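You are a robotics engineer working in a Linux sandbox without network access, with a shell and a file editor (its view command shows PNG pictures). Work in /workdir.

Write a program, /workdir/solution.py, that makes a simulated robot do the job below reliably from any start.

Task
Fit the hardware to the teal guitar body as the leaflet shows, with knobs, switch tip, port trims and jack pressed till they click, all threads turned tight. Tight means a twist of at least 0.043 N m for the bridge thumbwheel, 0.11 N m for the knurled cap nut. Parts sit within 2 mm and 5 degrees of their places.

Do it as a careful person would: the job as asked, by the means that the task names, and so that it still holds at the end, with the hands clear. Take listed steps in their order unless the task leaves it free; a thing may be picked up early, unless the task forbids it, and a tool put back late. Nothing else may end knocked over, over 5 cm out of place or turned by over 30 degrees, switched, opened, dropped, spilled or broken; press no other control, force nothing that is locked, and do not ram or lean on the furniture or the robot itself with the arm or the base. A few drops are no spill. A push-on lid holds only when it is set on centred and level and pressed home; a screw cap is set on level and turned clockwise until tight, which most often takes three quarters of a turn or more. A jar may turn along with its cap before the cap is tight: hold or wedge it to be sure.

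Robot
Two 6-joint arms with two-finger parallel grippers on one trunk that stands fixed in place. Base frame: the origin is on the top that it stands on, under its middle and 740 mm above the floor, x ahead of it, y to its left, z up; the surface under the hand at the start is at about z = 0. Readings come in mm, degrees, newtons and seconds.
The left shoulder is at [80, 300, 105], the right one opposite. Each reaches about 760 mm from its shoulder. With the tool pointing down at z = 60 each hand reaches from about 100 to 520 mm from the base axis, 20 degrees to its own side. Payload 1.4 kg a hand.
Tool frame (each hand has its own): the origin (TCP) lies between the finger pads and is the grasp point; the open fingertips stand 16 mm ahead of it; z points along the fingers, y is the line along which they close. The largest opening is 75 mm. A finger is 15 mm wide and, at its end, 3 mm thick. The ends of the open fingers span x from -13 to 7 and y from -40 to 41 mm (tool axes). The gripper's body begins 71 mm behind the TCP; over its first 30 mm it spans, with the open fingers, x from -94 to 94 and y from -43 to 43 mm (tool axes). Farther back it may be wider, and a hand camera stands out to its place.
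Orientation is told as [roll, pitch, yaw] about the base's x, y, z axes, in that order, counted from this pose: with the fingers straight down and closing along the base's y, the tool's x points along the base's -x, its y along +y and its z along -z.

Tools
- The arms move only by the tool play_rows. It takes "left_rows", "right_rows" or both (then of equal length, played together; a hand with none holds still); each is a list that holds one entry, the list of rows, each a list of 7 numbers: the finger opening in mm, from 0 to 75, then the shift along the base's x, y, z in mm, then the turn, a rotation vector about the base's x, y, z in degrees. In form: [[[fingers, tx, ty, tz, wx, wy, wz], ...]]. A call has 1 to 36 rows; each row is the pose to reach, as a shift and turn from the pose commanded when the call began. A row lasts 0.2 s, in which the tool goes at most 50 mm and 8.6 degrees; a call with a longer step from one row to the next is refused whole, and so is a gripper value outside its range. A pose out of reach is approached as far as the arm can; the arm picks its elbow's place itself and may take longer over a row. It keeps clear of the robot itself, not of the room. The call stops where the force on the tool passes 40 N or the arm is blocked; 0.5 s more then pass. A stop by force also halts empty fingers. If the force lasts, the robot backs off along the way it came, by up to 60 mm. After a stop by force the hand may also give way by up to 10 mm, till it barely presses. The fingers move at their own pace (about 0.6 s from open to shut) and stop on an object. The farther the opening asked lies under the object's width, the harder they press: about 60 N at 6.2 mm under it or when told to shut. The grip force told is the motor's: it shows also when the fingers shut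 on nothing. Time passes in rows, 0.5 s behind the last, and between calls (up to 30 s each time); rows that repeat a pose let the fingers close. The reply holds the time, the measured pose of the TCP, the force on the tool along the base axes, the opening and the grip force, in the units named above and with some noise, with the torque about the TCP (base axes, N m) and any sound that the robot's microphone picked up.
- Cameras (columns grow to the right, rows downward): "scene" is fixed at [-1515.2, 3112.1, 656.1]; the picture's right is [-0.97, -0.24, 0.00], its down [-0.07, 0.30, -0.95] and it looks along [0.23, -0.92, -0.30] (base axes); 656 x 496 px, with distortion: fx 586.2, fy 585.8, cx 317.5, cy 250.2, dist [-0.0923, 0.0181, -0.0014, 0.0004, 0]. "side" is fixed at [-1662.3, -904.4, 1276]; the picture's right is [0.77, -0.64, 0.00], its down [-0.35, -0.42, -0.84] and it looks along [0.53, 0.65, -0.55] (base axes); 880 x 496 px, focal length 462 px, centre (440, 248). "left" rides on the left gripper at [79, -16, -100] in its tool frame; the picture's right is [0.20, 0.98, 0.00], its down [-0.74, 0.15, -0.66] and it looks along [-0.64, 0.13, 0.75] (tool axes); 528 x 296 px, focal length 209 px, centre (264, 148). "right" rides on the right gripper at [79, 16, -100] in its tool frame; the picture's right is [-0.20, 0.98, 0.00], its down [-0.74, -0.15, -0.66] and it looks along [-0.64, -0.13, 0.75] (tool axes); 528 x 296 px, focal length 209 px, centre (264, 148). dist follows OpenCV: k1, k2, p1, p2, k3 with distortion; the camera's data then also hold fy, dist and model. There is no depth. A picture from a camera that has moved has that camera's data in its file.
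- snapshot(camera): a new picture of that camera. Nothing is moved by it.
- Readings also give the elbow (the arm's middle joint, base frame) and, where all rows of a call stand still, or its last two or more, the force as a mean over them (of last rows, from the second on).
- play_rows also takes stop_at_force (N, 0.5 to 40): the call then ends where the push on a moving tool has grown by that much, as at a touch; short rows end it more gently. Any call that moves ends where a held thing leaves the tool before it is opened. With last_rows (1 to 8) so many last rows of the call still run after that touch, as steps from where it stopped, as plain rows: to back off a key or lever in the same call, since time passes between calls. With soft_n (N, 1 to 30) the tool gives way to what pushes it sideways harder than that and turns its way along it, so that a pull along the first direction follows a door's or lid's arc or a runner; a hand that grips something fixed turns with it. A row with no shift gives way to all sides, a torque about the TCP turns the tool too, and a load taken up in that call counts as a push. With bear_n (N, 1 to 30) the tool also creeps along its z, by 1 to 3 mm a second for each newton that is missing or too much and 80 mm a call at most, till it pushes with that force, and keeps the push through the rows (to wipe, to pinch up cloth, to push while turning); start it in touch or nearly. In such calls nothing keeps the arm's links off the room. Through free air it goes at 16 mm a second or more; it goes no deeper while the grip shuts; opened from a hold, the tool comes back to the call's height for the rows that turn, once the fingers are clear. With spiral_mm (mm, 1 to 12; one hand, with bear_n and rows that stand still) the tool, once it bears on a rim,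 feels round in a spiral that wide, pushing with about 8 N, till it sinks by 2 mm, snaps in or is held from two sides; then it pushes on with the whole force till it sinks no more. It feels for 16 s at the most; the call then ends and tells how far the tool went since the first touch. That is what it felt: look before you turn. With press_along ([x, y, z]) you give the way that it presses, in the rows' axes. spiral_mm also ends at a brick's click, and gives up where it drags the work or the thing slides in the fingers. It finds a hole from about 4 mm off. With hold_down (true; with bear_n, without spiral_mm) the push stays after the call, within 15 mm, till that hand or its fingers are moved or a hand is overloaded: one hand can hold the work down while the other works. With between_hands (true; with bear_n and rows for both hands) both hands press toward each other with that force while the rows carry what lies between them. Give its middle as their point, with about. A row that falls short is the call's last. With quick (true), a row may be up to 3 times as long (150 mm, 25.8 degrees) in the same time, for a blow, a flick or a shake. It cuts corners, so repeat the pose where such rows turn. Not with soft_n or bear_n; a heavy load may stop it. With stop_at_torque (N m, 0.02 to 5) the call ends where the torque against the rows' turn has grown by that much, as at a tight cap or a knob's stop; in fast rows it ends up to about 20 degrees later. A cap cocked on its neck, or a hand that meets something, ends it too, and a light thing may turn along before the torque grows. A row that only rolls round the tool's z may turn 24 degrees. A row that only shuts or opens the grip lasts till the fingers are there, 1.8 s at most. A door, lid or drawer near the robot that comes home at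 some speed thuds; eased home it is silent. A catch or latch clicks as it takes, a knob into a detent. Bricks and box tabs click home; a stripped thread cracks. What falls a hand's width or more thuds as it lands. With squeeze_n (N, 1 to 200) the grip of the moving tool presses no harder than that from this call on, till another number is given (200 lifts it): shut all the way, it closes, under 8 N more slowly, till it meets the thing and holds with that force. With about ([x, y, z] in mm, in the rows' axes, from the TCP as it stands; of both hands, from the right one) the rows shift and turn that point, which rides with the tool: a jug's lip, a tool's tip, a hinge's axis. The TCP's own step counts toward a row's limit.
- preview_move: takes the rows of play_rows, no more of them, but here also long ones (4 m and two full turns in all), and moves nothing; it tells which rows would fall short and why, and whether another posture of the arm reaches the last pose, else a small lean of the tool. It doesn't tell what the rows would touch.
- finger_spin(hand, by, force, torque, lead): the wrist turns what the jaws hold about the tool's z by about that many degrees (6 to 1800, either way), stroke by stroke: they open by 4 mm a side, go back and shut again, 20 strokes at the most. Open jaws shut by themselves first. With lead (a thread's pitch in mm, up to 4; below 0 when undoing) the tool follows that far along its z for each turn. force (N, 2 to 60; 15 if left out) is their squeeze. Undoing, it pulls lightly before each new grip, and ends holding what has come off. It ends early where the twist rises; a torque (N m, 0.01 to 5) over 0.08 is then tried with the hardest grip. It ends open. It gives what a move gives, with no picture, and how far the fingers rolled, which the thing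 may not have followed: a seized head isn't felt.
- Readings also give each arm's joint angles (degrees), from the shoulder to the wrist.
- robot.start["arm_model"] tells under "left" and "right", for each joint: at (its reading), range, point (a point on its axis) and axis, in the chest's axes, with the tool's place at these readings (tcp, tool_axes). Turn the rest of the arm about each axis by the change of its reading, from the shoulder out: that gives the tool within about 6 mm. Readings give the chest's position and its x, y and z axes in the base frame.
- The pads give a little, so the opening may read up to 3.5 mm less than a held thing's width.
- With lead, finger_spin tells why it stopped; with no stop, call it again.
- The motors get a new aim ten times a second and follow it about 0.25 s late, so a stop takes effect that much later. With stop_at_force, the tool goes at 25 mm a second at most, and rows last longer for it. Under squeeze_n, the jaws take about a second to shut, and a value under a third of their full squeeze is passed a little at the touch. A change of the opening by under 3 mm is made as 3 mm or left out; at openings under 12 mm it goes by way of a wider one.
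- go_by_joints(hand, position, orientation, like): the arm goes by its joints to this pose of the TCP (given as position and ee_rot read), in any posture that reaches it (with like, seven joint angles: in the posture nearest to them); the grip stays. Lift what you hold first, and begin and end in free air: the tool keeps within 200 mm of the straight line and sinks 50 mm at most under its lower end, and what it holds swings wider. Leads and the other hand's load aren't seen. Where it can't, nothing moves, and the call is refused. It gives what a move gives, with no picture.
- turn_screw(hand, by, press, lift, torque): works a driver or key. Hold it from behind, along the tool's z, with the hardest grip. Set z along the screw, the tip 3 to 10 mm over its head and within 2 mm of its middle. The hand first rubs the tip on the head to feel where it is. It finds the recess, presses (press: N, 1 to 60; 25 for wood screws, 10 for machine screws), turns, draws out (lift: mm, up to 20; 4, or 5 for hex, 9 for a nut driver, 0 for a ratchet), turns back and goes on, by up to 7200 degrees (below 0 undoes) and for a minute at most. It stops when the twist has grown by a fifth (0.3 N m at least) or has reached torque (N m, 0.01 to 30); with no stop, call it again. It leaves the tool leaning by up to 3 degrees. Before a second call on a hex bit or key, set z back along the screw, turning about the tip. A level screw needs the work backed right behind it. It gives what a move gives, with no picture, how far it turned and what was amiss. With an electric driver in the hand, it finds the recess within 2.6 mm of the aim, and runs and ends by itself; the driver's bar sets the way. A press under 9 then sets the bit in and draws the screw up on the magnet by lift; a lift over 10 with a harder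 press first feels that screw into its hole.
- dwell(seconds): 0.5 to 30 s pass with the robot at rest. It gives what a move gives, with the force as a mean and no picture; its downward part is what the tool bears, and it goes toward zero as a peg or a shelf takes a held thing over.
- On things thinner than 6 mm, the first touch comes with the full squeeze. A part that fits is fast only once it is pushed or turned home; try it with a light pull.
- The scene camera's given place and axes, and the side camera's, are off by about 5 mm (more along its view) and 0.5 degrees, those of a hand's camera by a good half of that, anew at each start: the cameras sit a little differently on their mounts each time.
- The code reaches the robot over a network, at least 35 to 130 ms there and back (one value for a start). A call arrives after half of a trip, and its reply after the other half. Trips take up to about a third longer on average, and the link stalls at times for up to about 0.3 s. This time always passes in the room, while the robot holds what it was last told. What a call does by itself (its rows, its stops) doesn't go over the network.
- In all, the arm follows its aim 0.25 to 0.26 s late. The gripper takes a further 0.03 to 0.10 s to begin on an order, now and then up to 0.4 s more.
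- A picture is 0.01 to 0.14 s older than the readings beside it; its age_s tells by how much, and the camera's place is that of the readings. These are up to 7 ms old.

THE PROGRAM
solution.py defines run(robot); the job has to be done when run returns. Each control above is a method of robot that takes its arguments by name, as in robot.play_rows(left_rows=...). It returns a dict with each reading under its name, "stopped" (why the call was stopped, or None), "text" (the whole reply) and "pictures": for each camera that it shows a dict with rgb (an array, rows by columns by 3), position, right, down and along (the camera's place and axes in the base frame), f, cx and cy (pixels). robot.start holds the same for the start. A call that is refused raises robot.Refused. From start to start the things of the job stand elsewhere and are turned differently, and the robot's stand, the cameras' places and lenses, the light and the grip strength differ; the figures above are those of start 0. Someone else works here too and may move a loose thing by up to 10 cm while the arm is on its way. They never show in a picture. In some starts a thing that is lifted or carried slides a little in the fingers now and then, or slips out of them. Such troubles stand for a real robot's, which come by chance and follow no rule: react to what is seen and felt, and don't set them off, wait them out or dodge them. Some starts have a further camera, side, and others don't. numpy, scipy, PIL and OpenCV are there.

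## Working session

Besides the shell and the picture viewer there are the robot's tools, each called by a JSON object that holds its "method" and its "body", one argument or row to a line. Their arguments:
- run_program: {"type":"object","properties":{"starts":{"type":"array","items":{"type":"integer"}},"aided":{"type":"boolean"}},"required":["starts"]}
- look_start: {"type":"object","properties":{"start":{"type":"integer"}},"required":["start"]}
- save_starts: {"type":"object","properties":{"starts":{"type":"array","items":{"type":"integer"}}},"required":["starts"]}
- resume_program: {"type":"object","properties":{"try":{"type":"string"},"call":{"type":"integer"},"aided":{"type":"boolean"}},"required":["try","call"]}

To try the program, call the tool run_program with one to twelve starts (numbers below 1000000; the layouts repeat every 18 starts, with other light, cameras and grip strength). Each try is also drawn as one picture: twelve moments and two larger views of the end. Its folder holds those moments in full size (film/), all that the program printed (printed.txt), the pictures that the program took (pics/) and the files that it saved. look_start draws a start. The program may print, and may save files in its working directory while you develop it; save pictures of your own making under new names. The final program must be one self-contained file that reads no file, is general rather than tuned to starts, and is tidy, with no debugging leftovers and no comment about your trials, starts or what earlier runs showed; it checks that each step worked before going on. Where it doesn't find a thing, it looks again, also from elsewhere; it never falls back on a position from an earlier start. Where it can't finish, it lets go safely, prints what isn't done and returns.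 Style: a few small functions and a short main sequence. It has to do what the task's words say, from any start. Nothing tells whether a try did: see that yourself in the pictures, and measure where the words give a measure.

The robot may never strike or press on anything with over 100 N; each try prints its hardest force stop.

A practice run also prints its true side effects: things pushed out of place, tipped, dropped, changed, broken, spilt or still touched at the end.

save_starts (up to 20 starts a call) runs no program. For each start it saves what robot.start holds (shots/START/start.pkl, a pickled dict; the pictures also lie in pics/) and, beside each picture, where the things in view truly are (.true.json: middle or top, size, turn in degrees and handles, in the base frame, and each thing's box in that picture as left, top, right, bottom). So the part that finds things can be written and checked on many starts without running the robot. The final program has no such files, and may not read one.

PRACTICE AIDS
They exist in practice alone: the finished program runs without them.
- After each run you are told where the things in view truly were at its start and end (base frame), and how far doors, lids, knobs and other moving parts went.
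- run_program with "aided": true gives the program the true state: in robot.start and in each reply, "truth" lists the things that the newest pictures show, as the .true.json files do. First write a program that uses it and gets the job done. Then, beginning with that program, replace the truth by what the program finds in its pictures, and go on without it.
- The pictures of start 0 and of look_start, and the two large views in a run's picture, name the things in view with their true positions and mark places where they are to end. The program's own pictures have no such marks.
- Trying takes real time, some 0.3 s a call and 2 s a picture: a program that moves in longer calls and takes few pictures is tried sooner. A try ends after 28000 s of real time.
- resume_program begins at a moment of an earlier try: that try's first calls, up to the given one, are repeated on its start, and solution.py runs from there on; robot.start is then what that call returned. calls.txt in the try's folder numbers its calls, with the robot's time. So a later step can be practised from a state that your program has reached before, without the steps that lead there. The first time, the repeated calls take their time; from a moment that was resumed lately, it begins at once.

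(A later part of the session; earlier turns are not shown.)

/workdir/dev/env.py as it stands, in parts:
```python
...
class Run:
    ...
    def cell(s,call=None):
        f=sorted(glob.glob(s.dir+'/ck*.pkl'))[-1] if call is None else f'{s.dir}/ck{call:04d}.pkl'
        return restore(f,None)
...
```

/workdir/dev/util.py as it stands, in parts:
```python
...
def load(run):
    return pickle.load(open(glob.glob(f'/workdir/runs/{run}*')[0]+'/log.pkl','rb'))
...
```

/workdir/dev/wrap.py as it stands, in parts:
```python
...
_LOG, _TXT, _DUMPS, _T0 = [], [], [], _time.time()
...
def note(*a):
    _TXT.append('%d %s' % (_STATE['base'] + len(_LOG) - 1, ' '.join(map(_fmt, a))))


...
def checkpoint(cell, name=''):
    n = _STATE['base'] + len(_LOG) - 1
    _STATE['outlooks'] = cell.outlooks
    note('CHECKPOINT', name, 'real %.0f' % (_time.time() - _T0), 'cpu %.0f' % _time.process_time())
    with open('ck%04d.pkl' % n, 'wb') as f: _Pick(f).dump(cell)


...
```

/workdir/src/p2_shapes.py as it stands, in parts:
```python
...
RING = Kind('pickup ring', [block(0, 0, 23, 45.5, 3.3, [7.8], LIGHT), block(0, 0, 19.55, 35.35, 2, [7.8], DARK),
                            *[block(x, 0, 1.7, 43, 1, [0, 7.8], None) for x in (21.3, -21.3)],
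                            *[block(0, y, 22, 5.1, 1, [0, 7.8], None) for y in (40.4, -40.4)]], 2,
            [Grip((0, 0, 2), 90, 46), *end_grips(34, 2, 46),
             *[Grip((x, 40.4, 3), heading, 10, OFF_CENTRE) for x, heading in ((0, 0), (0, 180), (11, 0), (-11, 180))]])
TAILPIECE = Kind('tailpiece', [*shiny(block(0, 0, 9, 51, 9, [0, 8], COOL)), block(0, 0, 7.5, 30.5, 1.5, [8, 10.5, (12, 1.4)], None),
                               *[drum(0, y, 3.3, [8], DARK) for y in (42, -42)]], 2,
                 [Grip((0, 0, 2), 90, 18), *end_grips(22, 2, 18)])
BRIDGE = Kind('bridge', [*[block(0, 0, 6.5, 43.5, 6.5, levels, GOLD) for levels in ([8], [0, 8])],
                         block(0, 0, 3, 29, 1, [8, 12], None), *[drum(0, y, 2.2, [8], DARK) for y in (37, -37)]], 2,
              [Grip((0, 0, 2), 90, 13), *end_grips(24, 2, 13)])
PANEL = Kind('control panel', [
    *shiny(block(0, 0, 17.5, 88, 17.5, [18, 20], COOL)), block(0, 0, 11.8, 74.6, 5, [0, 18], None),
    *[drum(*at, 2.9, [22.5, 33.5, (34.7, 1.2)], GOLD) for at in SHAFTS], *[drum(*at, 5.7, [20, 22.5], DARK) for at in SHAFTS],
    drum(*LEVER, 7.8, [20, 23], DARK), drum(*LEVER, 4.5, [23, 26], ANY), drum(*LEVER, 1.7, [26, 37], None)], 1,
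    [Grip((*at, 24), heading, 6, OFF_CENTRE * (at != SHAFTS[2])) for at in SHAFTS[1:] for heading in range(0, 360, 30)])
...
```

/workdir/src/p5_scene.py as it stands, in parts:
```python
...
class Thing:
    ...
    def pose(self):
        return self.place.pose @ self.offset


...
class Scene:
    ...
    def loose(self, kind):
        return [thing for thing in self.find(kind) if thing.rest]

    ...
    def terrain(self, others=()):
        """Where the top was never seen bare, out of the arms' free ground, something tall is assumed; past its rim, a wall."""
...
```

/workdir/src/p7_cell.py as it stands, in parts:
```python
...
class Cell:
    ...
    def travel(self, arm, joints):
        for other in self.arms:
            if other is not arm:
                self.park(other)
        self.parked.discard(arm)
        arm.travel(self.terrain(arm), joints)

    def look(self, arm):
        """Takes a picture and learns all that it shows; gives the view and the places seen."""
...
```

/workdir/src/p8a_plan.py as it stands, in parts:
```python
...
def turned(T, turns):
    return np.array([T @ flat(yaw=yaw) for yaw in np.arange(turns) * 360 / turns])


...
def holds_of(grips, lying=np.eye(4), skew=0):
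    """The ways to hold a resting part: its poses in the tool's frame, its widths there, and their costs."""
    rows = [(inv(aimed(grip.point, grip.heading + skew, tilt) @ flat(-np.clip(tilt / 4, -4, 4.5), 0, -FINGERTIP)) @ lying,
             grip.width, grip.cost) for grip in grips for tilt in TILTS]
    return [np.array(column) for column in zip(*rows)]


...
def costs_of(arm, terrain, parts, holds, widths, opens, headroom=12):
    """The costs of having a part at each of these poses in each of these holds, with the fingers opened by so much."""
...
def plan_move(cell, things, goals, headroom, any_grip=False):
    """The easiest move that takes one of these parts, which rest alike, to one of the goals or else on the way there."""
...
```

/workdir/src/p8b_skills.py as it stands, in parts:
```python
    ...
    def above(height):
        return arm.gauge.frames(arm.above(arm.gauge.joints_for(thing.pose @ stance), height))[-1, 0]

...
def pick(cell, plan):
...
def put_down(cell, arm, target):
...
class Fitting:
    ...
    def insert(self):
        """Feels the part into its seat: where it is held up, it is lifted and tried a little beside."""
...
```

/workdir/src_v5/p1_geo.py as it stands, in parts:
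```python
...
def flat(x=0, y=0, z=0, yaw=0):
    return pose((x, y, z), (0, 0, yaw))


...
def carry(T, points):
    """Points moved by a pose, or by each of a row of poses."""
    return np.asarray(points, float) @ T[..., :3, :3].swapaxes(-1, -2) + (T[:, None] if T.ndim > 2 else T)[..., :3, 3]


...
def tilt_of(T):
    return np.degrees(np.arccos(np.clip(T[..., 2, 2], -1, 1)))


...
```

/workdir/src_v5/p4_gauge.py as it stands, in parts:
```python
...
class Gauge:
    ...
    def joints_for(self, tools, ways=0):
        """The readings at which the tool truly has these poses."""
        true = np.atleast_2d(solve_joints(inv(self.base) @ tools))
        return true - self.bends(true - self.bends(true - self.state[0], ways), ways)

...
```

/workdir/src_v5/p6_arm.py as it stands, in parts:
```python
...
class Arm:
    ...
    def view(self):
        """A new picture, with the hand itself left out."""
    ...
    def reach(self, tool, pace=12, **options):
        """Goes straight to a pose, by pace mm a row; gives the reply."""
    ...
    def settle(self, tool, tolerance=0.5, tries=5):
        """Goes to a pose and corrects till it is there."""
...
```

```bash
cd /workdir; cat dev/x2.py dev/x1.py dev/wrap.py build.py; cat dev/t58.py; ls runs | tail -20
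```

```text
def trial(robot):
    cell = Cell(robot)
    cell.survey()
    checkpoint(cell, 'survey')
    resumed(cell)


def resumed(cell):
    gather(cell)
    checkpoint(cell, 'gather')
    print([t.pose[:2, 3].round() for t in cell.scene.loose(KNOB)])
    for arm in cell.arms: cell.park(arm)
def trial(robot):
    cell = Cell(robot)
    cell.survey()
    checkpoint(cell, 'survey')
    resumed(cell)


def resumed(cell):
    if not cell.fitted: gather(cell)
    for k, seat in enumerate(SEATS):
        if seat in cell.fitted or seat.host and seat.host not in cell.fitted: continue
        try:
            if not fit_part(cell, seat): print('unconfirmed', seat.kind.name)
        except Trouble as t:
            print('FAILED', t)
            for arm in cell.arms:
                if arm.load:
                    arm.lift(40); cell.park(arm); release(arm)
        checkpoint(cell, seat.kind.name)
    arm = cell.arms[0]
    for _ in range(2): cell.look_at(arm, near(cell.body.pose, 130))
    for arm in cell.arms: cell.park(arm)


# ======== development wrapper
import pickle as _pk, time as _time, os as _os, traceback as _tb, zlib as _zl
_LOG, _TXT, _DUMPS, _T0 = [], [], [], _time.time()
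_STATE = dict(base=0, resume=RESUME_FILE)


def _fmt(v):
    if isinstance(v, np.ndarray): return '[' + ' '.join(_fmt(x) for x in v) + ']'
    if isinstance(v, (float, np.floating)): return '%.2f' % v if abs(v) < 10 else '%.1f' % v
    if isinstance(v, (tuple, list)): return '(' + ' '.join(_fmt(x) for x in v) + ')'
    return str(v)


def note(*a):
    _TXT.append('%d %s' % (_STATE['base'] + len(_LOG) - 1, ' '.join(map(_fmt, a))))


def dump(cell, arm, view, **more):
    things = [(t.kind.name, t.pose, t.rest is not None, None if t.shape is None else min(p.points[:, 2].min() for p in t.shape)) for t in cell.scene.things]
    _DUMPS.append(dict(call=_STATE['base'] + len(_LOG) - 1, arm=arm.name, camera=view.camera, tool=arm.tool, gap=arm.gap, things=things, joints=arm.joints,
                       load=arm.load and (arm.load.kind.name, arm.load.hold), **more))


class _Pick(_pk.Pickler):
    def persistent_id(self, o):
        if isinstance(o, _Robot) or o is _STATE.get('robot'): return ('robot',)
        if isinstance(o, Kind): return ('kind', o.name)
        if isinstance(o, Seat): return ('seat', SEATS.index(o))
        if isinstance(o, Rest): return ('rest', RESTS.index(o))
        if isinstance(o, type) and o.__name__ in _OWN: return ('class', o.__name__)
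        if isinstance(o, dict) and o is _STATE.get('outlooks'): return ('outlooks',)


class _Unpick(_pk.Unpickler):
    def persistent_load(self, p):
        if p[0] == 'robot': return _STATE['robot']
        if p[0] == 'kind': return next(k for k in globals().values() if isinstance(k, Kind) and k.name == p[1])
        if p[0] == 'seat': return SEATS[p[1]]
        if p[0] == 'rest': return RESTS[p[1]]
        if p[0] == 'class': return globals()[p[1]]


_OWN = [k for k, v in list(globals().items()) if isinstance(v, type) and v.__module__ == Trouble.__module__]


def checkpoint(cell, name=''):
    n = _STATE['base'] + len(_LOG) - 1
    _STATE['outlooks'] = cell.outlooks
    note('CHECKPOINT', name, 'real %.0f' % (_time.time() - _T0), 'cpu %.0f' % _time.process_time())
    with open('ck%04d.pkl' % n, 'wb') as f: _Pick(f).dump(cell)


def restore(path, robot):
    _STATE['robot'] = robot
    import io
    cell = _Unpick(io.BytesIO(path) if isinstance(path, bytes) else open(path, 'rb')).load()
    if robot is not None:
        robot.start = dict(robot.start, pictures={n: dict(rgb=np.zeros((296, 528, 3), np.uint8), f=209, cx=264, cy=148) for n in SHOULDERS})
        cell.outlooks = {a: outlooks(a) for a in cell.arms}
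    return cell


class _Robot:
    def __init__(self, robot):
        self._robot, self.start, self.Refused = robot, robot.start, robot.Refused
        self._keep('start', {}, robot.start)

    def _keep(self, name, k, r):
        r = dict(r); r['pictures'] = {c: {a: b for a, b in p.items() if a != 'rgb'} for c, p in r.get('pictures', {}).items()}
        _LOG.append((name, k, r))
        extra = [l for l in r.get('text', '').split('\n') if name != 'start' and name != 'snapshot' and not l.startswith(('time', 'left_', 'right_', 'chest', 'head pan')) and 'joints allow' not in l]
        if extra: note('TEXT', name, ' | '.join(extra)[:400])

    def __getattr__(self, name):
        def call(**k):
            r = getattr(self._robot, name)(**k)
            self._keep(name, k, r)
            return r
        return call


_run = run


def run(robot):
    import builtins
    def _print(*a):
        note('PRINT', *a); builtins.print(*a)
    globals()['print'] = _print
    try:
        robot = _STATE['robot'] = _Robot(robot)
        if _STATE['resume']:
            _STATE['base'] = RESUME_CALL
            resumed(restore(_STATE['resume'], robot))
        else:
            (globals().get('trial') or _run)(robot)
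    except BaseException:
        builtins.print(_tb.format_exc()[-700:]); note(_tb.format_exc())
    finally:
        note('END real %.0f cpu %.0f' % (_time.time() - _T0, _time.process_time()))
        _pk.dump((_STATE['base'], _LOG, _DUMPS), open('log.pkl', 'wb'))
        open('log.txt', 'w').write('\n'.join(_TXT) + '\n')
"""build.py final | dev [extra.py] [run:call]"""
import sys,glob,os
parts=sorted(glob.glob('/workdir/src/p*.py'))
src=''.join(open(f).read() for f in parts)
if sys.argv[1]=='final':
    src=''.join(l for l in src.splitlines(True) if not l.rstrip().endswith('# dev'))
else:
    res='RESUME_FILE, RESUME_CALL = None, 0\n'
    for a in sys.argv[2:]:
        if a.endswith('.py'): src+='\n\n'+open(a).read()
        else:
            r,c=a.split(':'); f=glob.glob(f'/workdir/runs/{r}*/ck{int(c):04d}.pkl')[0]
            import base64,zlib
            res='import base64, zlib\nRESUME_FILE, RESUME_CALL = zlib.decompress(base64.b85decode(%r)), %d\n'%(base64.b85encode(zlib.compress(open(f,'rb').read(),9)),int(c))
    src+='\n'+res+open('/workdir/dev/wrap.py').read()
compile(src,'solution.py','exec')
open('/workdir/solution.py','w').write(src); print(len(src.splitlines()),'lines',len(src),'bytes')
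import sys; sys.path.insert(0,'/workdir/dev')
from env import *
from plan18 import survey_cell
cell=survey_cell(18); thing=[t for t in cell.scene.loose(KNOB) if t.pose[0,3]<80][0]
inset, terrain = 29 - thing.kind.radius, cell.scene.terrain()
lane = np.vstack([grid(np.linspace(-23, 23, 6), np.arange(-45 - PULL, -5, 8)), grid((-23, 23), (0, 20, 45))])
holds,widths,extras=holds_of(RING.grips)
for way in turned(thing.pose,ROUND):
    c=terrain.clearance(carry(way @ flat(y=-inset), raised_to(lane, RAKE_HEIGHT)), Terrain.NARROW)
    end=way@flat(y=5-PULL); g=turned(way @ flat(y=-inset, z=RAKE_HEIGHT), 2)
    cs=[costs_of(a,cell.terrain(a),g,holds,widths,(4,9),25).min(0).reshape(len(RING.grips),-1).min(1).round() for a in cell.arms]
    print(round(yaw_of(way)),end[:2,3].round(),round(c),round(cost_to_take(cell,*things_at(thing.rest,end))),np.minimum(cs,9999).astype(int).tolist())
018_start33
018_start34
019_start0
019_start18
020_start37
020_start38
020_start39
020_start40
020_start41
020_start42
020_start43
020_start44
020_start45
020_start47
020_start50
020_start53
021_start0
022_start36
022_start54
022_start72
```

```bash
cd /workdir; cat dev/env.py; cat dev/t52.py; cat src/p3_vision.py src/p4_gauge.py
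```

```text
"""offline environment: execs the sources with the dev wrapper"""
import sys,glob,pickle,os,time
sys.path.insert(0,'/workdir/dev')
for _f in sorted(glob.glob('/workdir/src/p*.py')): exec(compile(open(_f).read(),_f,'exec'))
RESUME_FILE,RESUME_CALL=None,0
exec(compile(open('/workdir/dev/wrap.py').read(),'/workdir/dev/wrap.py','exec'))
from util import mont
import builtins
np.set_printoptions(precision=2,suppress=True,linewidth=220)
KINDS={k.name:k for k in list(globals().values()) if isinstance(k,Kind)}
TXT=_TXT
def rundir(run): return sorted(glob.glob(f'/workdir/runs/{run}*' if '_' not in run else f'/workdir/runs/{run}'))[0]
class Run:
    def __init__(s,run):
        s.dir=rundir(run); s.base,s.log,s.dumps=pickle.load(open(s.dir+'/log.pkl','rb'))
    def reply(s,call): return s.log[call-s.base][2]
    def picture(s,call,cam=None):
        r=s.reply(call); cam=cam or list(r['pictures'])[0]; p=dict(r['pictures'][cam])
        if not hasattr(s,'files'):
            fs=sorted(glob.glob(f'{s.dir}/pics/*_left.png')+glob.glob(f'{s.dir}/pics/*_right.png'),key=lambda f:int(os.path.basename(f).split('_')[0]))
            s.files=dict(zip([i+s.base for i,l in enumerate(s.log) if l[0]=='snapshot'][::-1],fs[::-1]))
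        f=[s.files.get(call,f'{s.dir}/pics/000_{cam}.png')]
        p['rgb']=np.ascontiguousarray(cv2.imread(f[0])[:,:,::-1]); return p
    def dump(s,call): return [d for d in s.dumps if d['call']==call][-1]
    def view(s,d):
        v=View(s.picture(d['call']),d['camera']).behind([(hand_shape(d['gap']),d['tool'])],2); v.balance(np.array([4.75,0,0])); return v
    def model(s,d):
        m=[(KINDS[n].shape if lv is None else sunk(KINDS[n].shape,lv),T) for n,T,_,lv in sorted(d['things'],key=lambda t:t[0]=='guitar body' or -t[1][2,3]-KINDS[t[0]].height)]
        return ([(KINDS[d['load'][0]].shape,d['tool']@d['load'][1])] if d['load'] else [])+m
    def cell(s,call=None):
        f=sorted(glob.glob(s.dir+'/ck*.pkl'))[-1] if call is None else f'{s.dir}/ck{call:04d}.pkl'
        return restore(f,None)
class Fake:
    """ideal kinematic robot; pictures from a given run's start"""
    class Refused(Exception): pass
    def __init__(s,start): s.start=start; s.r=dict(start)
    def play_rows(s,**k):
        for h in SHOULDERS:
            if h+'_rows' in k:
                T0=read_pose(s.r,h); last=T0; assert len(k[h+'_rows'][0])<=36
                for row in k[h+'_rows'][0]:
                    T=stepped(T0,np.array(row[1:])); d=step_to(last,T); last=T
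                    assert norm(d[:3])<50 and norm(d[3:])<8.6,d
                s.r=dict(s.r); s.r[h+'_position']=T[:3,3]; s.r[h+'_ee_rot']=Rotation.from_matrix((T@inv(DOWN))[:3,:3]).as_euler('xyz',degrees=True); s.r[h+'_finger_gap']=row[0]
        s.r['stopped']=None; return s.r
    def snapshot(s,camera): return s.start
class Replay:
    class Refused(Exception): pass
    def __init__(s,R,at=None):
        s.R=R; s.i=R.base if at is None else at
        s.start=dict(R.reply(s.i)); s.start['pictures']={c:R.picture(s.i,c) for c in s.start['pictures'] if c in SHOULDERS}
        _STATE['base']=s.i; _LOG[:]=[None]
    def __getattr__(s,name):
        def call(**k):
            s.i+=1; _LOG.append(None)
            if s.i-s.R.base>=len(s.R.log): raise EOFError
            n,kk,r=s.R.log[s.i-s.R.base]; assert n==name,(s.i,n,name)
            r=dict(r); r['pictures']={c:s.R.picture(s.i,c) for c in r['pictures']}; return r
        return call
def overlay(view,model,centre=None,half=40,size=300,scale=1,gamma=1):
    im=(255*(np.clip(view.rgb,0,255)/255)**gamma).astype(np.uint8)
    if centre is None: x0,y0,x1,y1=0,0,im.shape[1],im.shape[0]
    else:
        c=view.project(np.array(centre,float)); hp=max(int(half*view.f/max(view.depth(centre),30)),6); scale=size/(2*hp)
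        x0,y0=int(c[0])-hp,int(c[1])-hp;x1,y1=x0+2*hp,y0+2*hp
    M=np.array([[scale,0,-(x0-0.5)*scale-0.5],[0,scale,-(y0-0.5)*scale-0.5]])
    out=cv2.warpAffine(im,M,(int(round((x1-x0)*scale)),int(round((y1-y0)*scale))),flags=cv2.INTER_CUBIC)
    if model:
        P,px,N,t=view.edges(model,spacing=max(5/scale,0.8))
        for (u,v),tt in zip(px,t): cv2.circle(out,(int((u-x0)*scale*8-4),int((v-y0)*scale*8-4)),5,[(255,0,255),(255,0,0),(0,255,0),(0,128,255),(255,255,0),(0,255,255)][tt],-1,cv2.LINE_AA,3)
    return out
SHORT={'open black pickup':'black pickup','covered silver pickup':'silver pickup','pickup ring':'pickup ring','gold bridge':'bridge','silver tailpiece':'tailpiece','control panel':'control panel','black knob':'knob','bridge thumbwheel':'thumbwheel','knurled cap nut':'cap nut','amber switch tip':'switch tip','jack socket':'jack','large port trim':'large port trim','small port trim':'small port trim','teal guitar body':'guitar body','peg board':'peg board'}
def truth_of(R,upto=10**9):
    out=[]
    for i,(n,k,r) in enumerate(R.log[:upto]):
        for t in r.get('truth') or []:
            if t['name'] in SHORT and 'centre' in t and not any(u['k']==SHORT[t['name']] and norm(np.subtract(u['centre'],t['centre']))<6 for u in out): out.append(dict(t,k=SHORT[t['name']]))
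    return out
def reprocess(R,upto=10**9,each=None):
    rp=Replay(R); cell=Cell(rp); TXT.clear()
    for i,(n,k,r) in enumerate(R.log[:upto]):
        if n=='play_rows':
            for a in cell.arms:
                if a.name+'_rows' in k:
                    T0=a.reading
                    for row in k[a.name+'_rows'][0][:-2]: a.went_by(solve_joints(inv(a.gauge.shoulder)@stepped(T0,np.array(row[1:]))))
                    a.take(r)
        if n=='snapshot':
            a=[a for a in cell.arms if a.name==k['camera']][0]; rp.i=i-1; _LOG[:]=[None]*i
            v,seen=cell.look(a)
            if each: each(i,cell,a,v)
    return cell
def compare(cell,truth):
    P=[];Q=[];out=[]
    def mid(t): return carry(t.pose,(8,-10.5,0) if t.kind is BODY else (0,0,t.kind.height/2))[:2]
    for t in cell.scene.things:
        c=[u for u in truth if u['k']==t.kind.name and norm(mid(t)-u['centre'][:2])<45]
        if c: u=min(c,key=lambda u:norm(mid(t)-u['centre'][:2])); P.append(mid(t));Q.append(u['centre'][:2]);out.append(u)
        else: print('   FALSE',t.kind.name,mid(t))
    print('   missing',[(u['k'],u['centre'][:2]) for u in truth if not any(u is o for o in out)])
    P,Q=np.array(P),np.array(Q); A=cv2.estimateAffinePartial2D(P,Q,method=cv2.LMEDS)[0]; s=np.hypot(A[0,0],A[0,1]); e=norm(P@A[:,:2].T+A[:,2]-Q)
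    print('   found',len(P),'of',len(truth),'shift',(Q-P).mean(0),'scale %.4f yaw %.2f'%(s,np.degrees(np.arctan2(A[1,0],A[0,0]))),'err med %.1f max %.1f'%(np.median(e),e.max()),out[e.argmax()]['k'])
__all__=[k for k in globals() if not k.startswith("__")]
def replay_from(run,ck,hook=None):
    """restores a checkpoint and replays the logged replies through resumed()-like code"""
    R=Run(run); rp=Replay(R,ck); cell=restore(f'{R.dir}/ck{ck:04d}.pkl',rp); _STATE['base']=ck; _LOG[:]=[None]
    return R,rp,cell
__all__=[k for k in globals() if not k.startswith("__")]
import sys; sys.path.insert(0,'/workdir/dev')
from env import *
R=Run(sys.argv[1]); ims=[]
for c in map(int,sys.argv[2].split(',')):
    d=R.dump(c); v=R.view(d); ims.append(overlay(v,R.model(d),scale=1.5))
    print(c,[(t['name'],t['centre'],t.get('yaw'),t.get('tilt')) for t in R.reply(c).get('truth',[]) if len(sys.argv)>3 and sys.argv[3] in t['name']])
ims+=[ims[0]*0]*(len(ims)%2)
cv2.imwrite('/workdir/tmp/v.png',np.vstack([np.hstack(ims[k:k+2]) for k in range(0,len(ims),2)])[:,:,::-1])


# ------------------------------------------------------------------------------------ pictures

BENCH_HUE, TEAL_HUE = np.array([0.22, -0.19]), np.array([-0.48, -0.04])


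def log_colour(rgb):
    """Log brightness, redness and blueness."""
    red, green, blue = np.moveaxis(np.log(np.maximum(rgb, 0) + 6), -1, 0)
    return np.stack([(red + green) / 2, red - green, blue - green], -1)


def sample(image, pixels):
    pixels = (pixels - 0.5).astype(np.float32)
    return cv2.remap(image, pixels[..., 0], pixels[..., 1], cv2.INTER_LINEAR, borderMode=cv2.BORDER_REPLICATE)


def hull_of(pixels):
    return cv2.convexHull(pixels.astype(np.float32))[:, 0]


def within(polygon, pixels, margin):
    """Which pixels lie within margin of a convex polygon."""
    sides = np.roll(polygon, -1, 0) - polygon
    out = np.c_[sides[:, 1], -sides[:, 0]] / np.maximum(norm(sides), 1e-9)[:, None]
    return (pixels @ out.T - (polygon * out).sum(1) < margin).all(1)


def paint(image, pixels, value, margin=0):
    """Fills the convex hull of pixels, and a margin around it."""
    hull = ((hull_of(pixels.clip(-9000, 9000)) - 0.5) * 8).astype(np.int32)
    cv2.fillConvexPoly(image, hull, value, shift=3)
    if margin:
        cv2.polylines(image, [hull], True, value, 2 * margin - 1, shift=3)


def clearness(inside, outside, tones):
    """From 0 to 1: how well a step in log colour passes for an edge of a tone."""
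    contrast = inside - outside
    signed = (contrast * TONES[(outside[..., 1] < -0.2).astype(int), tones]).sum(-1)
    signed = np.where(tones == ANY, 0.7 * norm(contrast * (1, 1.5, 1.2)), signed)
    signed = np.where(tones == GOLD, np.maximum(signed, contrast @ GLARE), signed)
    return np.tanh(np.maximum(signed - 0.02, 0) / 0.14)


def solids_of(model):
    return [carry(T, piece.points) for shape, T in model for piece in shape if piece.solid]


class View:
    """A picture with its camera's pose in the world; hidden marks the pixels to leave out.

    Its methods take models: lists of (shape, pose) pairs, the upper ones first.
    """

    def __init__(self, picture, camera):
        self.camera = camera
        self.f, self.centre = picture['f'], np.array([picture['cx'], picture['cy']])
        rgb = picture['rgb']
        if picture.get('dist') is not None:
            lens, even = (np.array([[self.f, 0, picture['cx']], [0, fy, picture['cy']], [0, 0, 1]])
                          for fy in (picture.get('fy', self.f), self.f))
            rgb = cv2.undistort(rgb, lens, np.array(picture['dist'], float), None, even)
        self.rgb = cv2.GaussianBlur(rgb.astype(np.float32), (0, 0), 0.5)
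        self.size = np.array(rgb.shape[1::-1])
        self.hidden = np.zeros(rgb.shape[:2], np.uint8)
        self.colour, self.cast = log_colour(self.rgb), np.zeros(3)

    def balance(self, cast):
        """Takes out exposure and colour cast, by the bench top and the guitar's lacquer; gives the cast."""
        pixels = grid(np.arange(4, self.size[0], 6), np.arange(4, self.size[1], 6))
        ground = self.on_level(pixels, 20)[:, :2]
        near = (norm(ground - self.camera[:2, 3]) < 400) & (ground[:, 0] > 0) & (ground[:, 0] < 580)
        colours = self.at(self.colour, pixels[near & self.shows(pixels)])
        off = np.vstack([colours - (0, *BENCH_HUE), colours - (0, *TEAL_HUE)])
        for width in (0.2, 0.14, 0.1, 0.07):
            alike = off[norm(off[:, 1:] - cast[1:]) < width]
            if len(alike) > 60:
                cast = np.median(alike, 0)
        self.colour, self.cast = self.colour - np.float32(cast), cast
        return cast

    def project(self, points):
        local = carry(inv(self.camera), points)
        return self.centre + self.f * local[..., :2] / np.maximum(local[..., 2:], 5)

    def depth(self, points):
        return carry(inv(self.camera), points)[..., 2]

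    def on_level(self, pixels, z):
        """The points at height z that pixels show."""
        rays = raised_to((pixels - self.centre) / self.f, 1) @ self.camera[:3, :3].T
        return self.camera[:3, 3] + rays * (z - self.camera[2, 3]) / np.minimum(rays[..., 2:], -1e-3)

    def at(self, image, pixels):
        column, row = np.moveaxis(np.clip(pixels, 0, self.size - 1).astype(int), -1, 0)
        return image[row, column]

    def shows(self, pixels, border=3):
        return ((pixels > border) & (pixels < self.size - border)).all(-1) & (self.at(self.hidden, pixels) == 0)

    def shadow(self, model, margin):
        """The pixels that the solids of a model cover."""
        mask = np.zeros_like(self.hidden)
        for points in solids_of(model):
            if self.depth(points).max() > 5:
                paint(mask, self.project(points), 1, margin)
        return mask

    def behind(self, model, margin=2):
        """A copy of this view that leaves out what a model covers."""
        other = copy.copy(self)
        other.hidden = self.hidden | self.shadow(model, margin)
        return other

    @cached_property
    def bare(self):
        """The pixels that show the bench top: those that look like the bench around them."""
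        colour = cv2.GaussianBlur(self.colour, (0, 0), 0.6)
        off = colour - np.float32((0, *BENCH_HUE))
        bare = (norm(off[..., 1:]) < 0.09) & (off[..., 0] < 0.3) & (off[..., 0] > -1) & (self.hidden == 0)
        for width in (61, 41, 25):
            weight = cv2.erode(bare.astype(np.float32), None)[..., None] + 1e-4
            around = cv2.blur(off * weight, (width, width)) / cv2.blur(weight, (width, width))[..., None]
            around *= cv2.blur(weight, (width, width))[..., None] > 0.02
            odd = off - around
            bare = ((norm(odd[..., 1:] * (1, 0.8)) < 0.075) & (odd[..., 0] < 0.2) & (odd[..., 0] > -0.4)
                    & (norm(off[..., 1:]) < 0.16) & (self.hidden == 0))
        return bare

    def stands_out(self, model):
        """How much less of the bare bench shows in a model's place than in a band around it."""
        inside, hidden = self.shadow(model, 0) > 0, self.hidden > 0
        band = self.shadow(model, 5) > self.shadow(model, 2)
        return self.bare[band & ~hidden].sum() / max((band & ~hidden).sum(), 1) - self.bare[inside].sum() / max(inside.sum(), 1)

    def teal(self):
        return norm(self.colour[..., 1:] - TEAL_HUE) < 0.25

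    def edges(self, model, spacing=1.6):
        """Points along the visible edges of a model: places, pixels, outward normals and tones."""
        found, nearer = [np.zeros((0, 8))], []
        for shape, T in model:
            eye = carry(inv(T), self.camera[:3, 3])
            for piece in sorted(shape, key=lambda p: (abs(eye[2] - p.points[:, 2].mean()), p.solid)):
                points = carry(T, piece.points)
                if not (piece.solid or eye[2] > piece.points[0, 2]) or self.depth(points).min() < 10:
                    continue
                pixels = self.project(points)
                order = cv2.convexHull(pixels.astype(np.float32), returnPoints=False).ravel()
                box = pixels.min(0), pixels.max(0)
                if len(order) < 3 or (box[0] > self.size).any() or (box[1] < 0).any():
                    continue
                if piece.tone is not None:
                    rows = self.along(points[order], pixels[order], spacing, piece.tone)
                    for hull, least, most in nearer:
                        if (least < box[1]).all() and (most > box[0]).all():
                            rows = rows[~within(hull, rows[:, 3:5], 1.0)]
                    found.append(rows)
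                if piece.solid:
                    nearer.append((pixels[order], *box))
        rows = np.vstack(found)
        rows = rows[self.shows(rows[:, 3:5])]
        return rows[:, :3], rows[:, 3:5], rows[:, 5:7], rows[:, 7].astype(int)

    def along(self, points, pixels, spacing, tone):
        sides = np.roll(pixels, -1, 0) - pixels
        ends = np.r_[0, np.cumsum(norm(sides))]
        at = np.linspace(0, ends[-1], int(np.clip(ends[-1] / spacing, 4, 300)), endpoint=False)
        side = np.searchsorted(ends, at, 'right').clip(1, len(sides)) - 1
        length = np.maximum(norm(sides)[side], 1e-9)[:, None]
        places = points[side] + (np.roll(points, -1, 0) - points)[side] * (at - ends[side])[:, None] / length
        return np.c_[places, self.project(places), sides[side, ::-1] * (1, -1) / length, np.full(len(at), tone)]

    def nearest_edges(self, pixels, normals, tones, reach):
        """For each edge point, how far along its normal the picture's edge lies, and how clear it is."""
        steps = np.arange(-reach - 2, reach + 2.1, 0.5)
        line = pixels[:, None] + steps[:, None] * normals[:, None]
        aside = 0.6 * normals[:, None, ::-1] * (1, -1)
        profile = (sample(self.rgb, line + aside) + sample(self.rgb, line - aside)) / 2
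        slope = norm(profile[:, 5:-3] - profile[:, 3:-5])
        colour = log_colour(profile) - self.cast
        clear = clearness(colour[:, 2:-6], colour[:, 6:-2], tones[:, None])[:, 1:-1]
        before, peak, after = slope[:, :-2], slope[:, 1:-1], slope[:, 2:]
        score = clear * (peak >= np.maximum(before, after)) * np.exp(-0.5 * (steps[5:-5] / reach) ** 2)
        best = np.arange(len(pixels)), score.argmax(1)
        between = 0.25 * (before - after)[best] / np.minimum((before - 2 * peak + after)[best], -1e-6)
        return steps[5:-5][best[1]] + between.clip(-0.3, 0.3), clear[best] * (score[best] > 0)


def moved(move, model):
    return [(shape, move @ T) for shape, T in model]


@dataclass
class Match:
    """move brings a model to where a picture shows it; support is the share of its edges found.

    certainty is the inverse covariance of the camera's pose against the model, in the camera's axes.
    """
    move: np.ndarray
    support: float = 0.0
    count: int = 0
    certainty: np.ndarray = None


def fit(view, model, frame, spread, reaches=(4, 2.5, 1.5, 1.5), start=np.eye(4)):
    """Fits a model to a picture by its edges, beginning with the move start.

    spread tells how far it may lie off, as shifts along and turns about the axes of frame.
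    """
    state, prior = np.r_[twist(inv(frame) @ start @ frame), 0], np.diag(1 / np.r_[spread, 0.15] ** 2)
    for reach in reaches:
        now = frame @ pose(state[:3], state[3:6])
        places, pixels, normals, tones = view.edges(moved(now @ inv(frame), model))
        if len(places) < 5:
            return Match(np.eye(4))
        offsets, clear = view.nearest_edges(pixels, normals, tones, reach)
        local = carry(inv(view.camera), places)
        pull = np.c_[normals, -(normals * local[:, :2]).sum(1) / local[:, 2]] * view.f / local[:, 2:]
        pull = pull @ view.camera[:3, :3].T
        slopes = np.c_[pull @ frame[:3, :3], np.radians(np.cross(places - now[:3, 3], pull) @ frame[:3, :3]),
                       np.ones(len(pull))]
        change = np.zeros(7)
        for width in (reach / 2, reach / 3, reach / 4, reach / 4):
            misses = offsets - state[6] - slopes @ change
            weights = 3 * clear / (1 + (misses / width) ** 2) ** 2
            hold = slopes.T @ (slopes * weights[:, None])
            change += np.linalg.solve(hold + prior, slopes.T @ (weights * misses) - prior @ (state + change))
        state += change
    certainty = hold[:6, :6] - np.outer(hold[6, :6], hold[6, :6]) / (hold[6, 6] + prior[6, 6])
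    lever = adjoint(inv(pose(now[:3, 3] - frame[:3, 3]) @ frame) @ view.camera)
    return Match(frame @ pose(state[:3], state[3:6]) @ inv(frame), np.mean(clear * (abs(misses) < 0.8)), len(places),
                 lever.T @ certainty @ lever)


def slide(view, model, pivot, reach):
    """Slides a model over the picture by up to reach pixels; gives the level move that fits best."""
    _, pixels, normals, tones = view.edges(model, spacing=2.5)
    if len(pixels) < 8:
        return np.eye(4)
    pick = slice(None, None, len(pixels) // 120 + 1)
    shifts = grid(*[np.linspace(-reach, reach, min(2 * reach + 1, 31))] * 2)
    at, out = pixels[pick] + shifts[:, None], 1.1 * normals[pick]
    clear = clearness(sample(view.colour, at - out), sample(view.colour, at + out), tones[pick])
    scores = (clear * view.shows(at)).mean(1) * (1 - 0.1 * (norm(shifts) / reach) ** 2)
    pixel = np.median(pixels, 0)
    return pose(view.on_level(pixel + shifts[scores.argmax()], pivot[2]) - view.on_level(pixel, pivot[2]))


# ------------------------------------------------------------------------------------ calibration

def gravity_torques(joints):
    """Roughly what the arm's own weight puts on each joint, in N m."""
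    frames = chain(joints)
    torques = np.zeros((len(frames[0]), 6))
    for link, mass, centre in ((2, 1.5, (140, 0, 50)), (3, 0.9, (0, 0, -50)), (5, 0.7, (-10, 0, -85))):
        place = frames[link][:, :3] @ np.r_[centre, 1]
        for joint in range(link + 1):
            moment = np.cross(place - frames[joint][:, :3, 3], (0, 0, -0.00981 * mass))
            torques[:, joint] += (moment * (frames[joint][:, :3, :3] @ AXES[joint])).sum(1)
    return torques


def bend_causes(joints, ways):
    """What a joint's error goes with: nothing, its load, the load's sign, its last way and its angle."""
    load, angle = gravity_torques(joints), np.radians(joints - (0, 20, 90, 50, 0, 0))
    return np.stack(np.broadcast_arrays(1, load, np.tanh(load / 0.2), ways, np.sin(angle), np.cos(angle) - 1), 1)


class Gauge:
    """Tells where an arm's tool and camera truly are at given joint readings.

    Six rows of its state weigh the causes of the joints' errors; the last two hold the errors of
    the shoulder's and of the camera's pose.
    """
    USUAL = np.array([[0] * 6, [0, 0.03, 0.07, 0.05, 0, 0], [0, 0.1, 0, 0.1, 0.15, 0],
                      [-0.07, -0.02, 0, 0, -0.04, -0.04], [0] * 6, [0] * 6, [0, 0, 0, 0, -0.4, 0], [0] * 6])
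    SPREAD = np.array([[1, 1.5, 2, 3, 2.5, 3.5], [0.01, 0.04, 0.07, 0.1, 0.4, 0.4], [0.01, 0.1, 0.05, 0.12, 0.15, 0.3],
                       [0.04, 0.03, 0.02, 0.02, 0.05, 0.04], [0.3] * 6, [0.3] * 6,
                       [12, 12, 8, 0.3, 0.4, 0.3], [2, 2, 5, 0.3, 0.3, 0.3]])
    NOISE = np.diag(np.repeat([0.3, 0.08], 3) ** 2)

    def __init__(self, shoulder, mount):
        self.shoulder, self.given_mount = shoulder, mount
        self.state, self.doubt = self.USUAL.copy(), np.diag(self.SPREAD.ravel() ** 2)
        self.sightings, self.finger_sightings = [], []

    @property
    def base(self):
        return self.shoulder @ pose(*self.state[6].reshape(2, 3))

    @property
    def mount(self):
        return self.given_mount @ pose(*self.state[7].reshape(2, 3))

    def bends(self, joints, ways):
        return (bend_causes(joints, ways) * self.state[:6]).sum(1)

    def frames(self, joints, ways=0):
        return self.base @ np.array(chain(joints + self.bends(joints, ways)))

    def joints_for(self, tools, ways=0):
        """The readings at which the tool truly has these poses."""
        true = np.atleast_2d(solve_joints(inv(self.base) @ tools))
        return true - self.bends(true - self.bends(true - self.state[0], ways), ways)

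    def room(self, joints):
        """The limits hold both for the readings and for the true angles."""
        return np.minimum(room_in(joints), room_in(joints + self.state[0]))

    def cameras(self, joints, ways):
        """The camera's poses at rows of readings, and how they move with the state."""
        frames = self.frames(joints, ways)
        cameras = frames[-1] @ self.mount
        swings = np.einsum('jnab,jb->naj', adjoint(inv(cameras) @ frames[:6])[..., 3:], AXES)
        bends = swings[:, :, None] * bend_causes(joints, ways)[:, None]
        return cameras, np.concatenate([bends.reshape(-1, 6, 36), adjoint(inv(cameras) @ self.base),
                                        np.tile(np.eye(6), (len(cameras), 1, 1))], 2)

    def camera_doubt(self, joints):
        """How far the camera may be from where it is reckoned, as a distance and an angle."""
        slopes = self.cameras(joints, 0)[1]
        squares = ((slopes @ self.doubt) * slopes).sum(-1) + np.diag(self.NOISE)
        return np.sqrt(squares.reshape(-1, 2, 3).max(-1)).T.squeeze()

    def weight(self, match):
        """The square root of a match's certainty, less what the arm cannot repeat."""
        weight = match.certainty @ inv(np.eye(6) + self.NOISE @ match.certainty)
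        values, vectors = np.linalg.eigh((weight + weight.T) / 2)
        return (vectors * np.sqrt(values.clip(0))).T

    def equations(self, sightings):
        """For each sighting: its place, its misses, and their slopes by the gauge and the place."""
        if not sightings:
            return []
        places, *rest = zip(*sightings)
        joints, ways, seen, weights = map(np.array, rest)
        cameras, slopes = self.cameras(joints, ways)
        poses = np.array([place.pose for place in places])
        slopes = np.concatenate([slopes, -adjoint(inv(cameras) @ poses)[..., [0, 1, 2, 5]]], 2)
        return list(zip(places, np.einsum('nab,nb->na', weights, twist(inv(poses @ seen) @ cameras)), weights @ slopes))

    def surprise(self, sighting):
        """How far a sighting is from what was expected, in standard deviations."""
        place, misses, slopes = self.equations([sighting])[0]
        spread = slopes @ block_diag(self.doubt, place.doubt) @ slopes.T + np.eye(6)
        return np.sqrt(misses @ np.linalg.solve(spread, misses))


class Place:
    """The level pose of something that lies still; pictures refine its position and yaw.

    merit tells how sure it is what lies there.
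    """
    SPREAD = np.array([40, 40, 0.15, 20])

    def __init__(self, level):
        self.first, self.state, self.doubt = level, np.zeros(4), np.diag(self.SPREAD ** 2)
        self.merit = 0.5

    @property
    def pose(self):
        return self.first @ flat(*self.state)


def adjust(gauges, rounds=2):
    """Fits the gauges and the places to all sightings. Their doubts are reckoned from the first place."""
    places = list(dict.fromkeys(sighting[0] for gauge in gauges for sighting in gauge.sightings))
    parts = [*gauges, *places]
    columns = dict(zip(parts, np.split(np.arange(48 * len(gauges) + 4 * len(places)),
                                       np.cumsum([part.state.size for part in parts]))))
    prior = np.concatenate([part.SPREAD.ravel() for part in parts]) ** -2
    for _ in range(rounds):
        state = np.concatenate([(gauge.state - gauge.USUAL).ravel() for gauge in gauges] + [p.state for p in places])
        hold, pull = np.diag(prior), prior * state
        for gauge in gauges:
            equations = [(columns[gauge][42:], weight @ twist(inv(mount) @ gauge.mount), weight)
                         for mount, weight in gauge.finger_sightings]
            equations += [(np.r_[columns[gauge], columns[place]], misses, slopes)
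                          for place, misses, slopes in gauge.equations(gauge.sightings)]
            for own, misses, slopes in equations:
                trust = 1 / (1 + misses @ misses / 12)
                hold[np.ix_(own, own)] += trust * slopes.T @ slopes
                pull[own] += trust * slopes.T @ misses
        change = np.linalg.solve(hold, pull)
        for part, own in columns.items():
            part.state = part.state - change[own].reshape(part.state.shape)
    for place in places[:1]:
        hold[columns[place], columns[place]] += 100
    doubt = inv(hold)
    for part, own in columns.items():
        part.doubt = doubt[np.ix_(own, own)]
```

```bash
cd /workdir; cat > dev/t60.py <<'E'
import sys; sys.path.insert(0,'/workdir/dev')
from env import *
R=Run('022_start54'); cell=R.cell(86)
print([(t.kind.name,t.pose[:2,3].round()) for t in cell.scene.things if t.rest])
for kind,half in ((TAILPIECE,51),(RING,45.5),(BRIDGE,43.5),(PANEL,88)):
  holds,widths,extras=holds_of(kind.grips)
  print(kind.name)
  for yaw in (0,20,40,60,-20,-40):
    row=[]
    for x in (10,25,50,75,100,130):
        g=turned(flat(x,181,3,yaw)@flat(y=-half),kind.turns)
        row.append([int(min(costs_of(a,cell.terrain(a),g,holds,widths,(0,1),5).min(),9999)) for a in cell.arms])
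    print(yaw,row)
E
python3 dev/t60.py; grep -n "" runs/022_start54/log.txt | sed -n 1,5p; tail -30 runs/022_start54/log.txt | cut -c1-220
```

```text
[('knob', array([562., 182.])), ('tailpiece', array([414., 129.])), ('knob', array([234., 298.])), ('knob', array([ 54., 173.])), ('bridge', array([240., 128.])), ('small port trim', array([303., 406.])), ('knob', array([408., 299.])), ('large port trim', array([439., 371.])), ('small port trim', array([644., 188.])), ('control panel', array([306., 209.])), ('peg board', array([ 346., -493.])), ('thumbwheel', array([ 246., -496.])), ('thumbwheel', array([ 286., -495.])), ('cap nut', array([ 326., -494.])), ('cap nut', array([ 366., -493.])), ('switch tip', array([ 406., -491.])), ('pickup ring', array([ 280., -615.])), ('jack', array([ 259., -367.])), ('pickup ring', array([ 549., -404.])), ('black pickup', array([ 154., -443.])), ('silver pickup', array([ 407., -410.]))]
tailpiece
0 [[9999, 9999], [9999, 9999], [9999, 9999], [9999, 9999], [24, 4], [4, 0]]
20 [[52, 9999], [18, 9999], [5, 8], [5, 3], [3, 0], [0, 0]]
40 [[55, 28], [41, 32], [4, 21], [4, 4], [1, 0], [0, 0]]
60 [[204, 137], [141, 130], [27, 50], [0, 7], [0, 3], [2, 2]]
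-20 [[9999, 9999], [9999, 9999], [9999, 9999], [9999, 9999], [9999, 9999], [5, 41]]
-40 [[15, 9999], [40, 9999], [9999, 9999], [9999, 9999], [60, 153], [47, 106]]
pickup ring
0 [[0, 8], [0, 2], [0, 0], [0, 0], [0, 0], [0, 0]]
20 [[13, 0], [8, 0], [3, 0], [3, 0], [0, 0], [0, 0]]
40 [[18, 16], [4, 21], [0, 4], [0, 0], [0, 0], [0, 1]]
60 [[64, 111], [27, 68], [0, 8], [0, 3], [0, 0], [0, 0]]
-20 [[0, 123], [0, 74], [0, 20], [0, 6], [0, 1], [0, 0]]
-40 [[0, 58], [0, 134], [0, 9999], [0, 86], [0, 24], [0, 15]]
bridge
0 [[113, 9999], [9999, 9999], [9999, 9999], [9999, 9999], [30, 8], [5, 0]]
20 [[36, 9999], [28, 9999], [11, 15], [5, 5], [5, 1], [0, 0]]
40 [[68, 30], [63, 38], [17, 31], [5, 9], [5, 0], [0, 1]]
60 [[9999, 136], [177, 144], [50, 74], [0, 9], [0, 3], [0, 2]]
-20 [[9999, 9999], [9999, 9999], [9999, 9999], [9999, 9999], [100, 9999], [12, 48]]
-40 [[21, 9999], [39, 9999], [9999, 9999], [9999, 9999], [73, 164], [52, 50]]
control panel
0 [[0, 5], [0, 5], [0, 0], [0, 0], [0, 0], [0, 0]]
20 [[0, 0], [0, 0], [0, 0], [0, 0], [0, 0], [0, 0]]
40 [[0, 0], [0, 0], [0, 0], [0, 0], [0, 0], [0, 0]]
60 [[0, 0], [0, 0], [0, 0], [0, 0], [0, 0], [0, 1]]
-20 [[0, 14], [0, 5], [0, 4], [0, 0], [0, 0], [0, 0]]
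-40 [[0, 4], [0, 4], [0, 4], [0, 2], [0, 0], [0, 0]]
1:3 fingers 0.85 381 [1.61 1.43 -0.72 0.15 -0.20 0.25]
2:3 look left [-17.1 19.6 75.3 79.4 0.04 8.50] [15.7 3.83] 0
3:5 fingers 0.83 381 [0.24 0.10 0.01 0.06 -0.08 0.07]
4:5 look left [-18.5 14.0 92.5 64.8 -30.5 66.9] [15.6 4.51] 0
5:7 fingers 0.78 380 [0.48 -0.13 0.14 -0.00 -0.19 0.03]
197 sight guitar body 0.85 404 2.45 [-0.48 -0.40 1.07 0.06 -0.13 -0.10]
197 sight knob 1.00 42 0.97 [-1.66 -0.30 -2.67 -0.13 0.02 -0.14]
197 sight bridge 0.98 43 1.03 [-0.20 -0.78 0.22 -0.00 0.01 -0.33]
197 sight pickup ring 0.72 289 8.00 [7.19 -3.61 6.37 -0.29 -0.49 -0.70]
197 cand bridge 2 [53.8 117.3] 0.61 0.35 192 0.39 [0.29 0.10 -0.24]
197 cand jack 1 [56.5 125.5] 0.52 0.48 97 0.87 [0.29 0.10 -0.24]
197 cand jack 1 [56.5 125.5] 0.52 0.43 83 0.87 [0.29 0.10 -0.24]
197 cand black pickup 2 [87.4 110.4] 0.71 0.21 245 0.33 [0.04 0.15 -0.22]
197 cand silver pickup 2 [87.2 110.2] 0.70 0.41 206 0.69 [0.04 0.15 -0.22]
197 cand pickup ring 2 [83.9 104.2] 0.69 0.92 291 1.00 [0.04 0.15 -0.22]
197 cand control panel 1 [87.0 86.6] 0.51 0.13 310 0.65 [0.04 0.15 -0.22]
197 cand control panel 1 [87.0 86.6] 0.51 0.11 387 0.65 [0.04 0.15 -0.22]
197 new pickup ring [78.1 112.2] 28.6 0.63
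197 sight pickup ring 0.91 292 0.92 [0.45 0.34 0.76 -0.11 0.24 0.00]
197 look left [-60.8 -20.9 119.5 70.1 -10.7 -61.5] [0.55 0.12] 5
199 sight guitar body 0.83 294 1.54 [0.71 0.51 -0.02 -0.02 -0.15 0.04]
199 sight tailpiece 0.99 69 2.05 [-0.67 2.07 2.63 -0.14 -0.00 0.70]
199 sight knob 0.74 39 0.52 [-2.35 -0.40 -2.57 -0.03 0.00 -0.05]
199 sight bridge 0.94 195 0.82 [0.24 0.11 -0.21 -0.37 -0.13 0.13]
199 sight control panel 0.74 183 2.01 [-0.13 0.23 -1.91 0.19 -0.44 -0.03]
199 sight pickup ring 0.91 204 1.14 [0.86 0.29 0.61 -0.29 0.26 0.42]
199 cand silver pickup 2 [51.0 120.7] 0.68 0.23 163 0.83 [0.25 0.11 -0.23]
199 cand pickup ring 2 [43.2 115.9] 0.84 0.72 201 1.00 [0.25 0.11 -0.23]
199 cand tailpiece 2 [44.9 115.3] 0.56 0.24 60 0.85 [0.25 0.11 -0.23]
199 cand control panel 1 [53.2 107.0] 0.50 0.15 303 0.80 [0.25 0.11 -0.23]
199 cand control panel 1 [53.2 107.0] 0.50 0.18 279 0.80 [0.25 0.11 -0.23]
199 look left [-42.4 -3.74 101.2 79.1 0.35 -85.9] [0.60 0.12] 6
199 CHECKPOINT gather real 406 cpu 76
199 PRINT ([561.0 183.0] [234.0 298.0] [54.0 174.0] [408.0 299.0])
201 END real 414 cpu 77
```

```bash
cd /workdir; cat > dev/x3.py <<'E'
def resumed(cell):
    def at(x, y, z=3, yaw=25): return flat(x, y, z, yaw) @ flat(y=-51)
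    def truth(tag):
        arm.view()
        note('T', tag, carry(arm.part, [(0, 51, 0), (0, -51, 0)]), arm.force, [(t['name'][-9:], t['centre'], t.get('yaw'), t.get('tilt')) for t in _LOG[-1][2].get('truth', []) if 'tail' in t['name'] or 'knob' in t['name'] and t['centre'][0] < 200])
    for _ in range(3):
        plan = plan_move(cell, cell.scene.loose(TAILPIECE), turned(at(78, 192), 2), 25, any_grip=True)
        note('PLAN', plan.arm.name, plan.cost, plan.direct, 180 - tilt_of(plan.target @ inv(plan.load.hold)))
        pick(cell, plan)
        if plan.direct: break
        put_down(cell, plan.arm, plan.target)
    arm, flip = plan.arm, inv(at(78, 192)) @ plan.target
    def tool(*a, **k): return at(*a, **k) @ flip @ inv(arm.load.hold)
    cell.travel(arm, arm.above(arm.gauge.joints_for(tool(100, 150)), 35))
    cell.look(arm)
    arm.reach(tool(100, 150)); arm.settle(tool(100, 150), 1, 3)
    checkpoint(cell, 'low')
    for s in np.linspace(0, 1, 8):
        r = arm.reach(tool(100 - 22 * s, 150 + 42 * s), 5)
        truth(s)
        if r['stopped']: break
E
python3 build.py dev dev/x3.py 022_start54:86
```

```text
2294 lines 226152 bytes
```

{"method": "resume_program", "body": {
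  "try": "022_start54",
  "call": 86,
  "aided": true
}}

```text
start 54: the program ran to its end; ended at 215 s after 31 calls; force stops 0; side effects: hw tailpiece is still touched; picture: runs/023_start54/film.png
truly, at the start (base frame, mm): open black pickup middle [153.0, -444.0, 12.0], turned 109.0 degrees; covered silver pickup middle [405.0, -410.0, 12.0], turned 73.0 degrees; pickup ring middle [280.0, -615.0, 4.0], turned 174.0 degrees; pickup ring middle [548.0, -402.0, 4.0], turned -38.0 degrees; gold bridge middle [235.0, 129.0, 6.0], turned -91.0 degrees; silver tailpiece middle [409.0, 131.0, 6.0], turned -75.0 degrees; control panel middle [301.0, 213.0, 18.0], turned 19.0 degrees; black knob middle [402.0, 300.0, 9.0], turned -96.0 degrees; knurled cap nut middle [326.0, -493.0, 27.0], turned -88.0 degrees; knurled cap nut middle [366.0, -492.0, 27.0], turned -88.0 degrees; amber switch tip middle [406.0, -491.0, 29.0], turned -88.0 degrees; jack socket middle [270.0, -361.0, 10.0], turned -105.0 degrees; large port trim middle [432.0, 372.0, 8.0], turned 90.0 degrees; peg board middle [346.0, -493.0, 13.0], turned -88.0 degrees; teal guitar body middle [358.0, -99.0, 29.0], turned -90.0 degrees; hardware leaflet middle [644.0, -100.0, 133.0], turned -90.0 degrees
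truly, at the end (base frame, mm): open black pickup middle [153.0, -444.0, 12.0], turned 109.0 degrees; covered silver pickup middle [405.0, -410.0, 12.0], turned 73.0 degrees; pickup ring middle [280.0, -615.0, 4.0], turned 174.0 degrees; pickup ring middle [548.0, -402.0, 4.0], turned -38.0 degrees; gold bridge middle [235.0, 129.0, 6.0], turned -91.0 degrees; silver tailpiece middle [96.0, 144.0, 8.0], turned -155.0 degrees; control panel middle [301.0, 213.0, 18.0], turned 19.0 degrees; black knob middle [50.0, 173.0, 9.0], turned -135.0 degrees; jack socket middle [270.0, -361.0, 10.0], turned -105.0 degrees; large port trim middle [432.0, 372.0, 8.0], turned 90.0 degrees; teal guitar body middle [358.0, -99.0, 29.0], turned -90.0 degrees; peg board middle [346.0, -493.0, 13.0], turned -88.0 degrees
```

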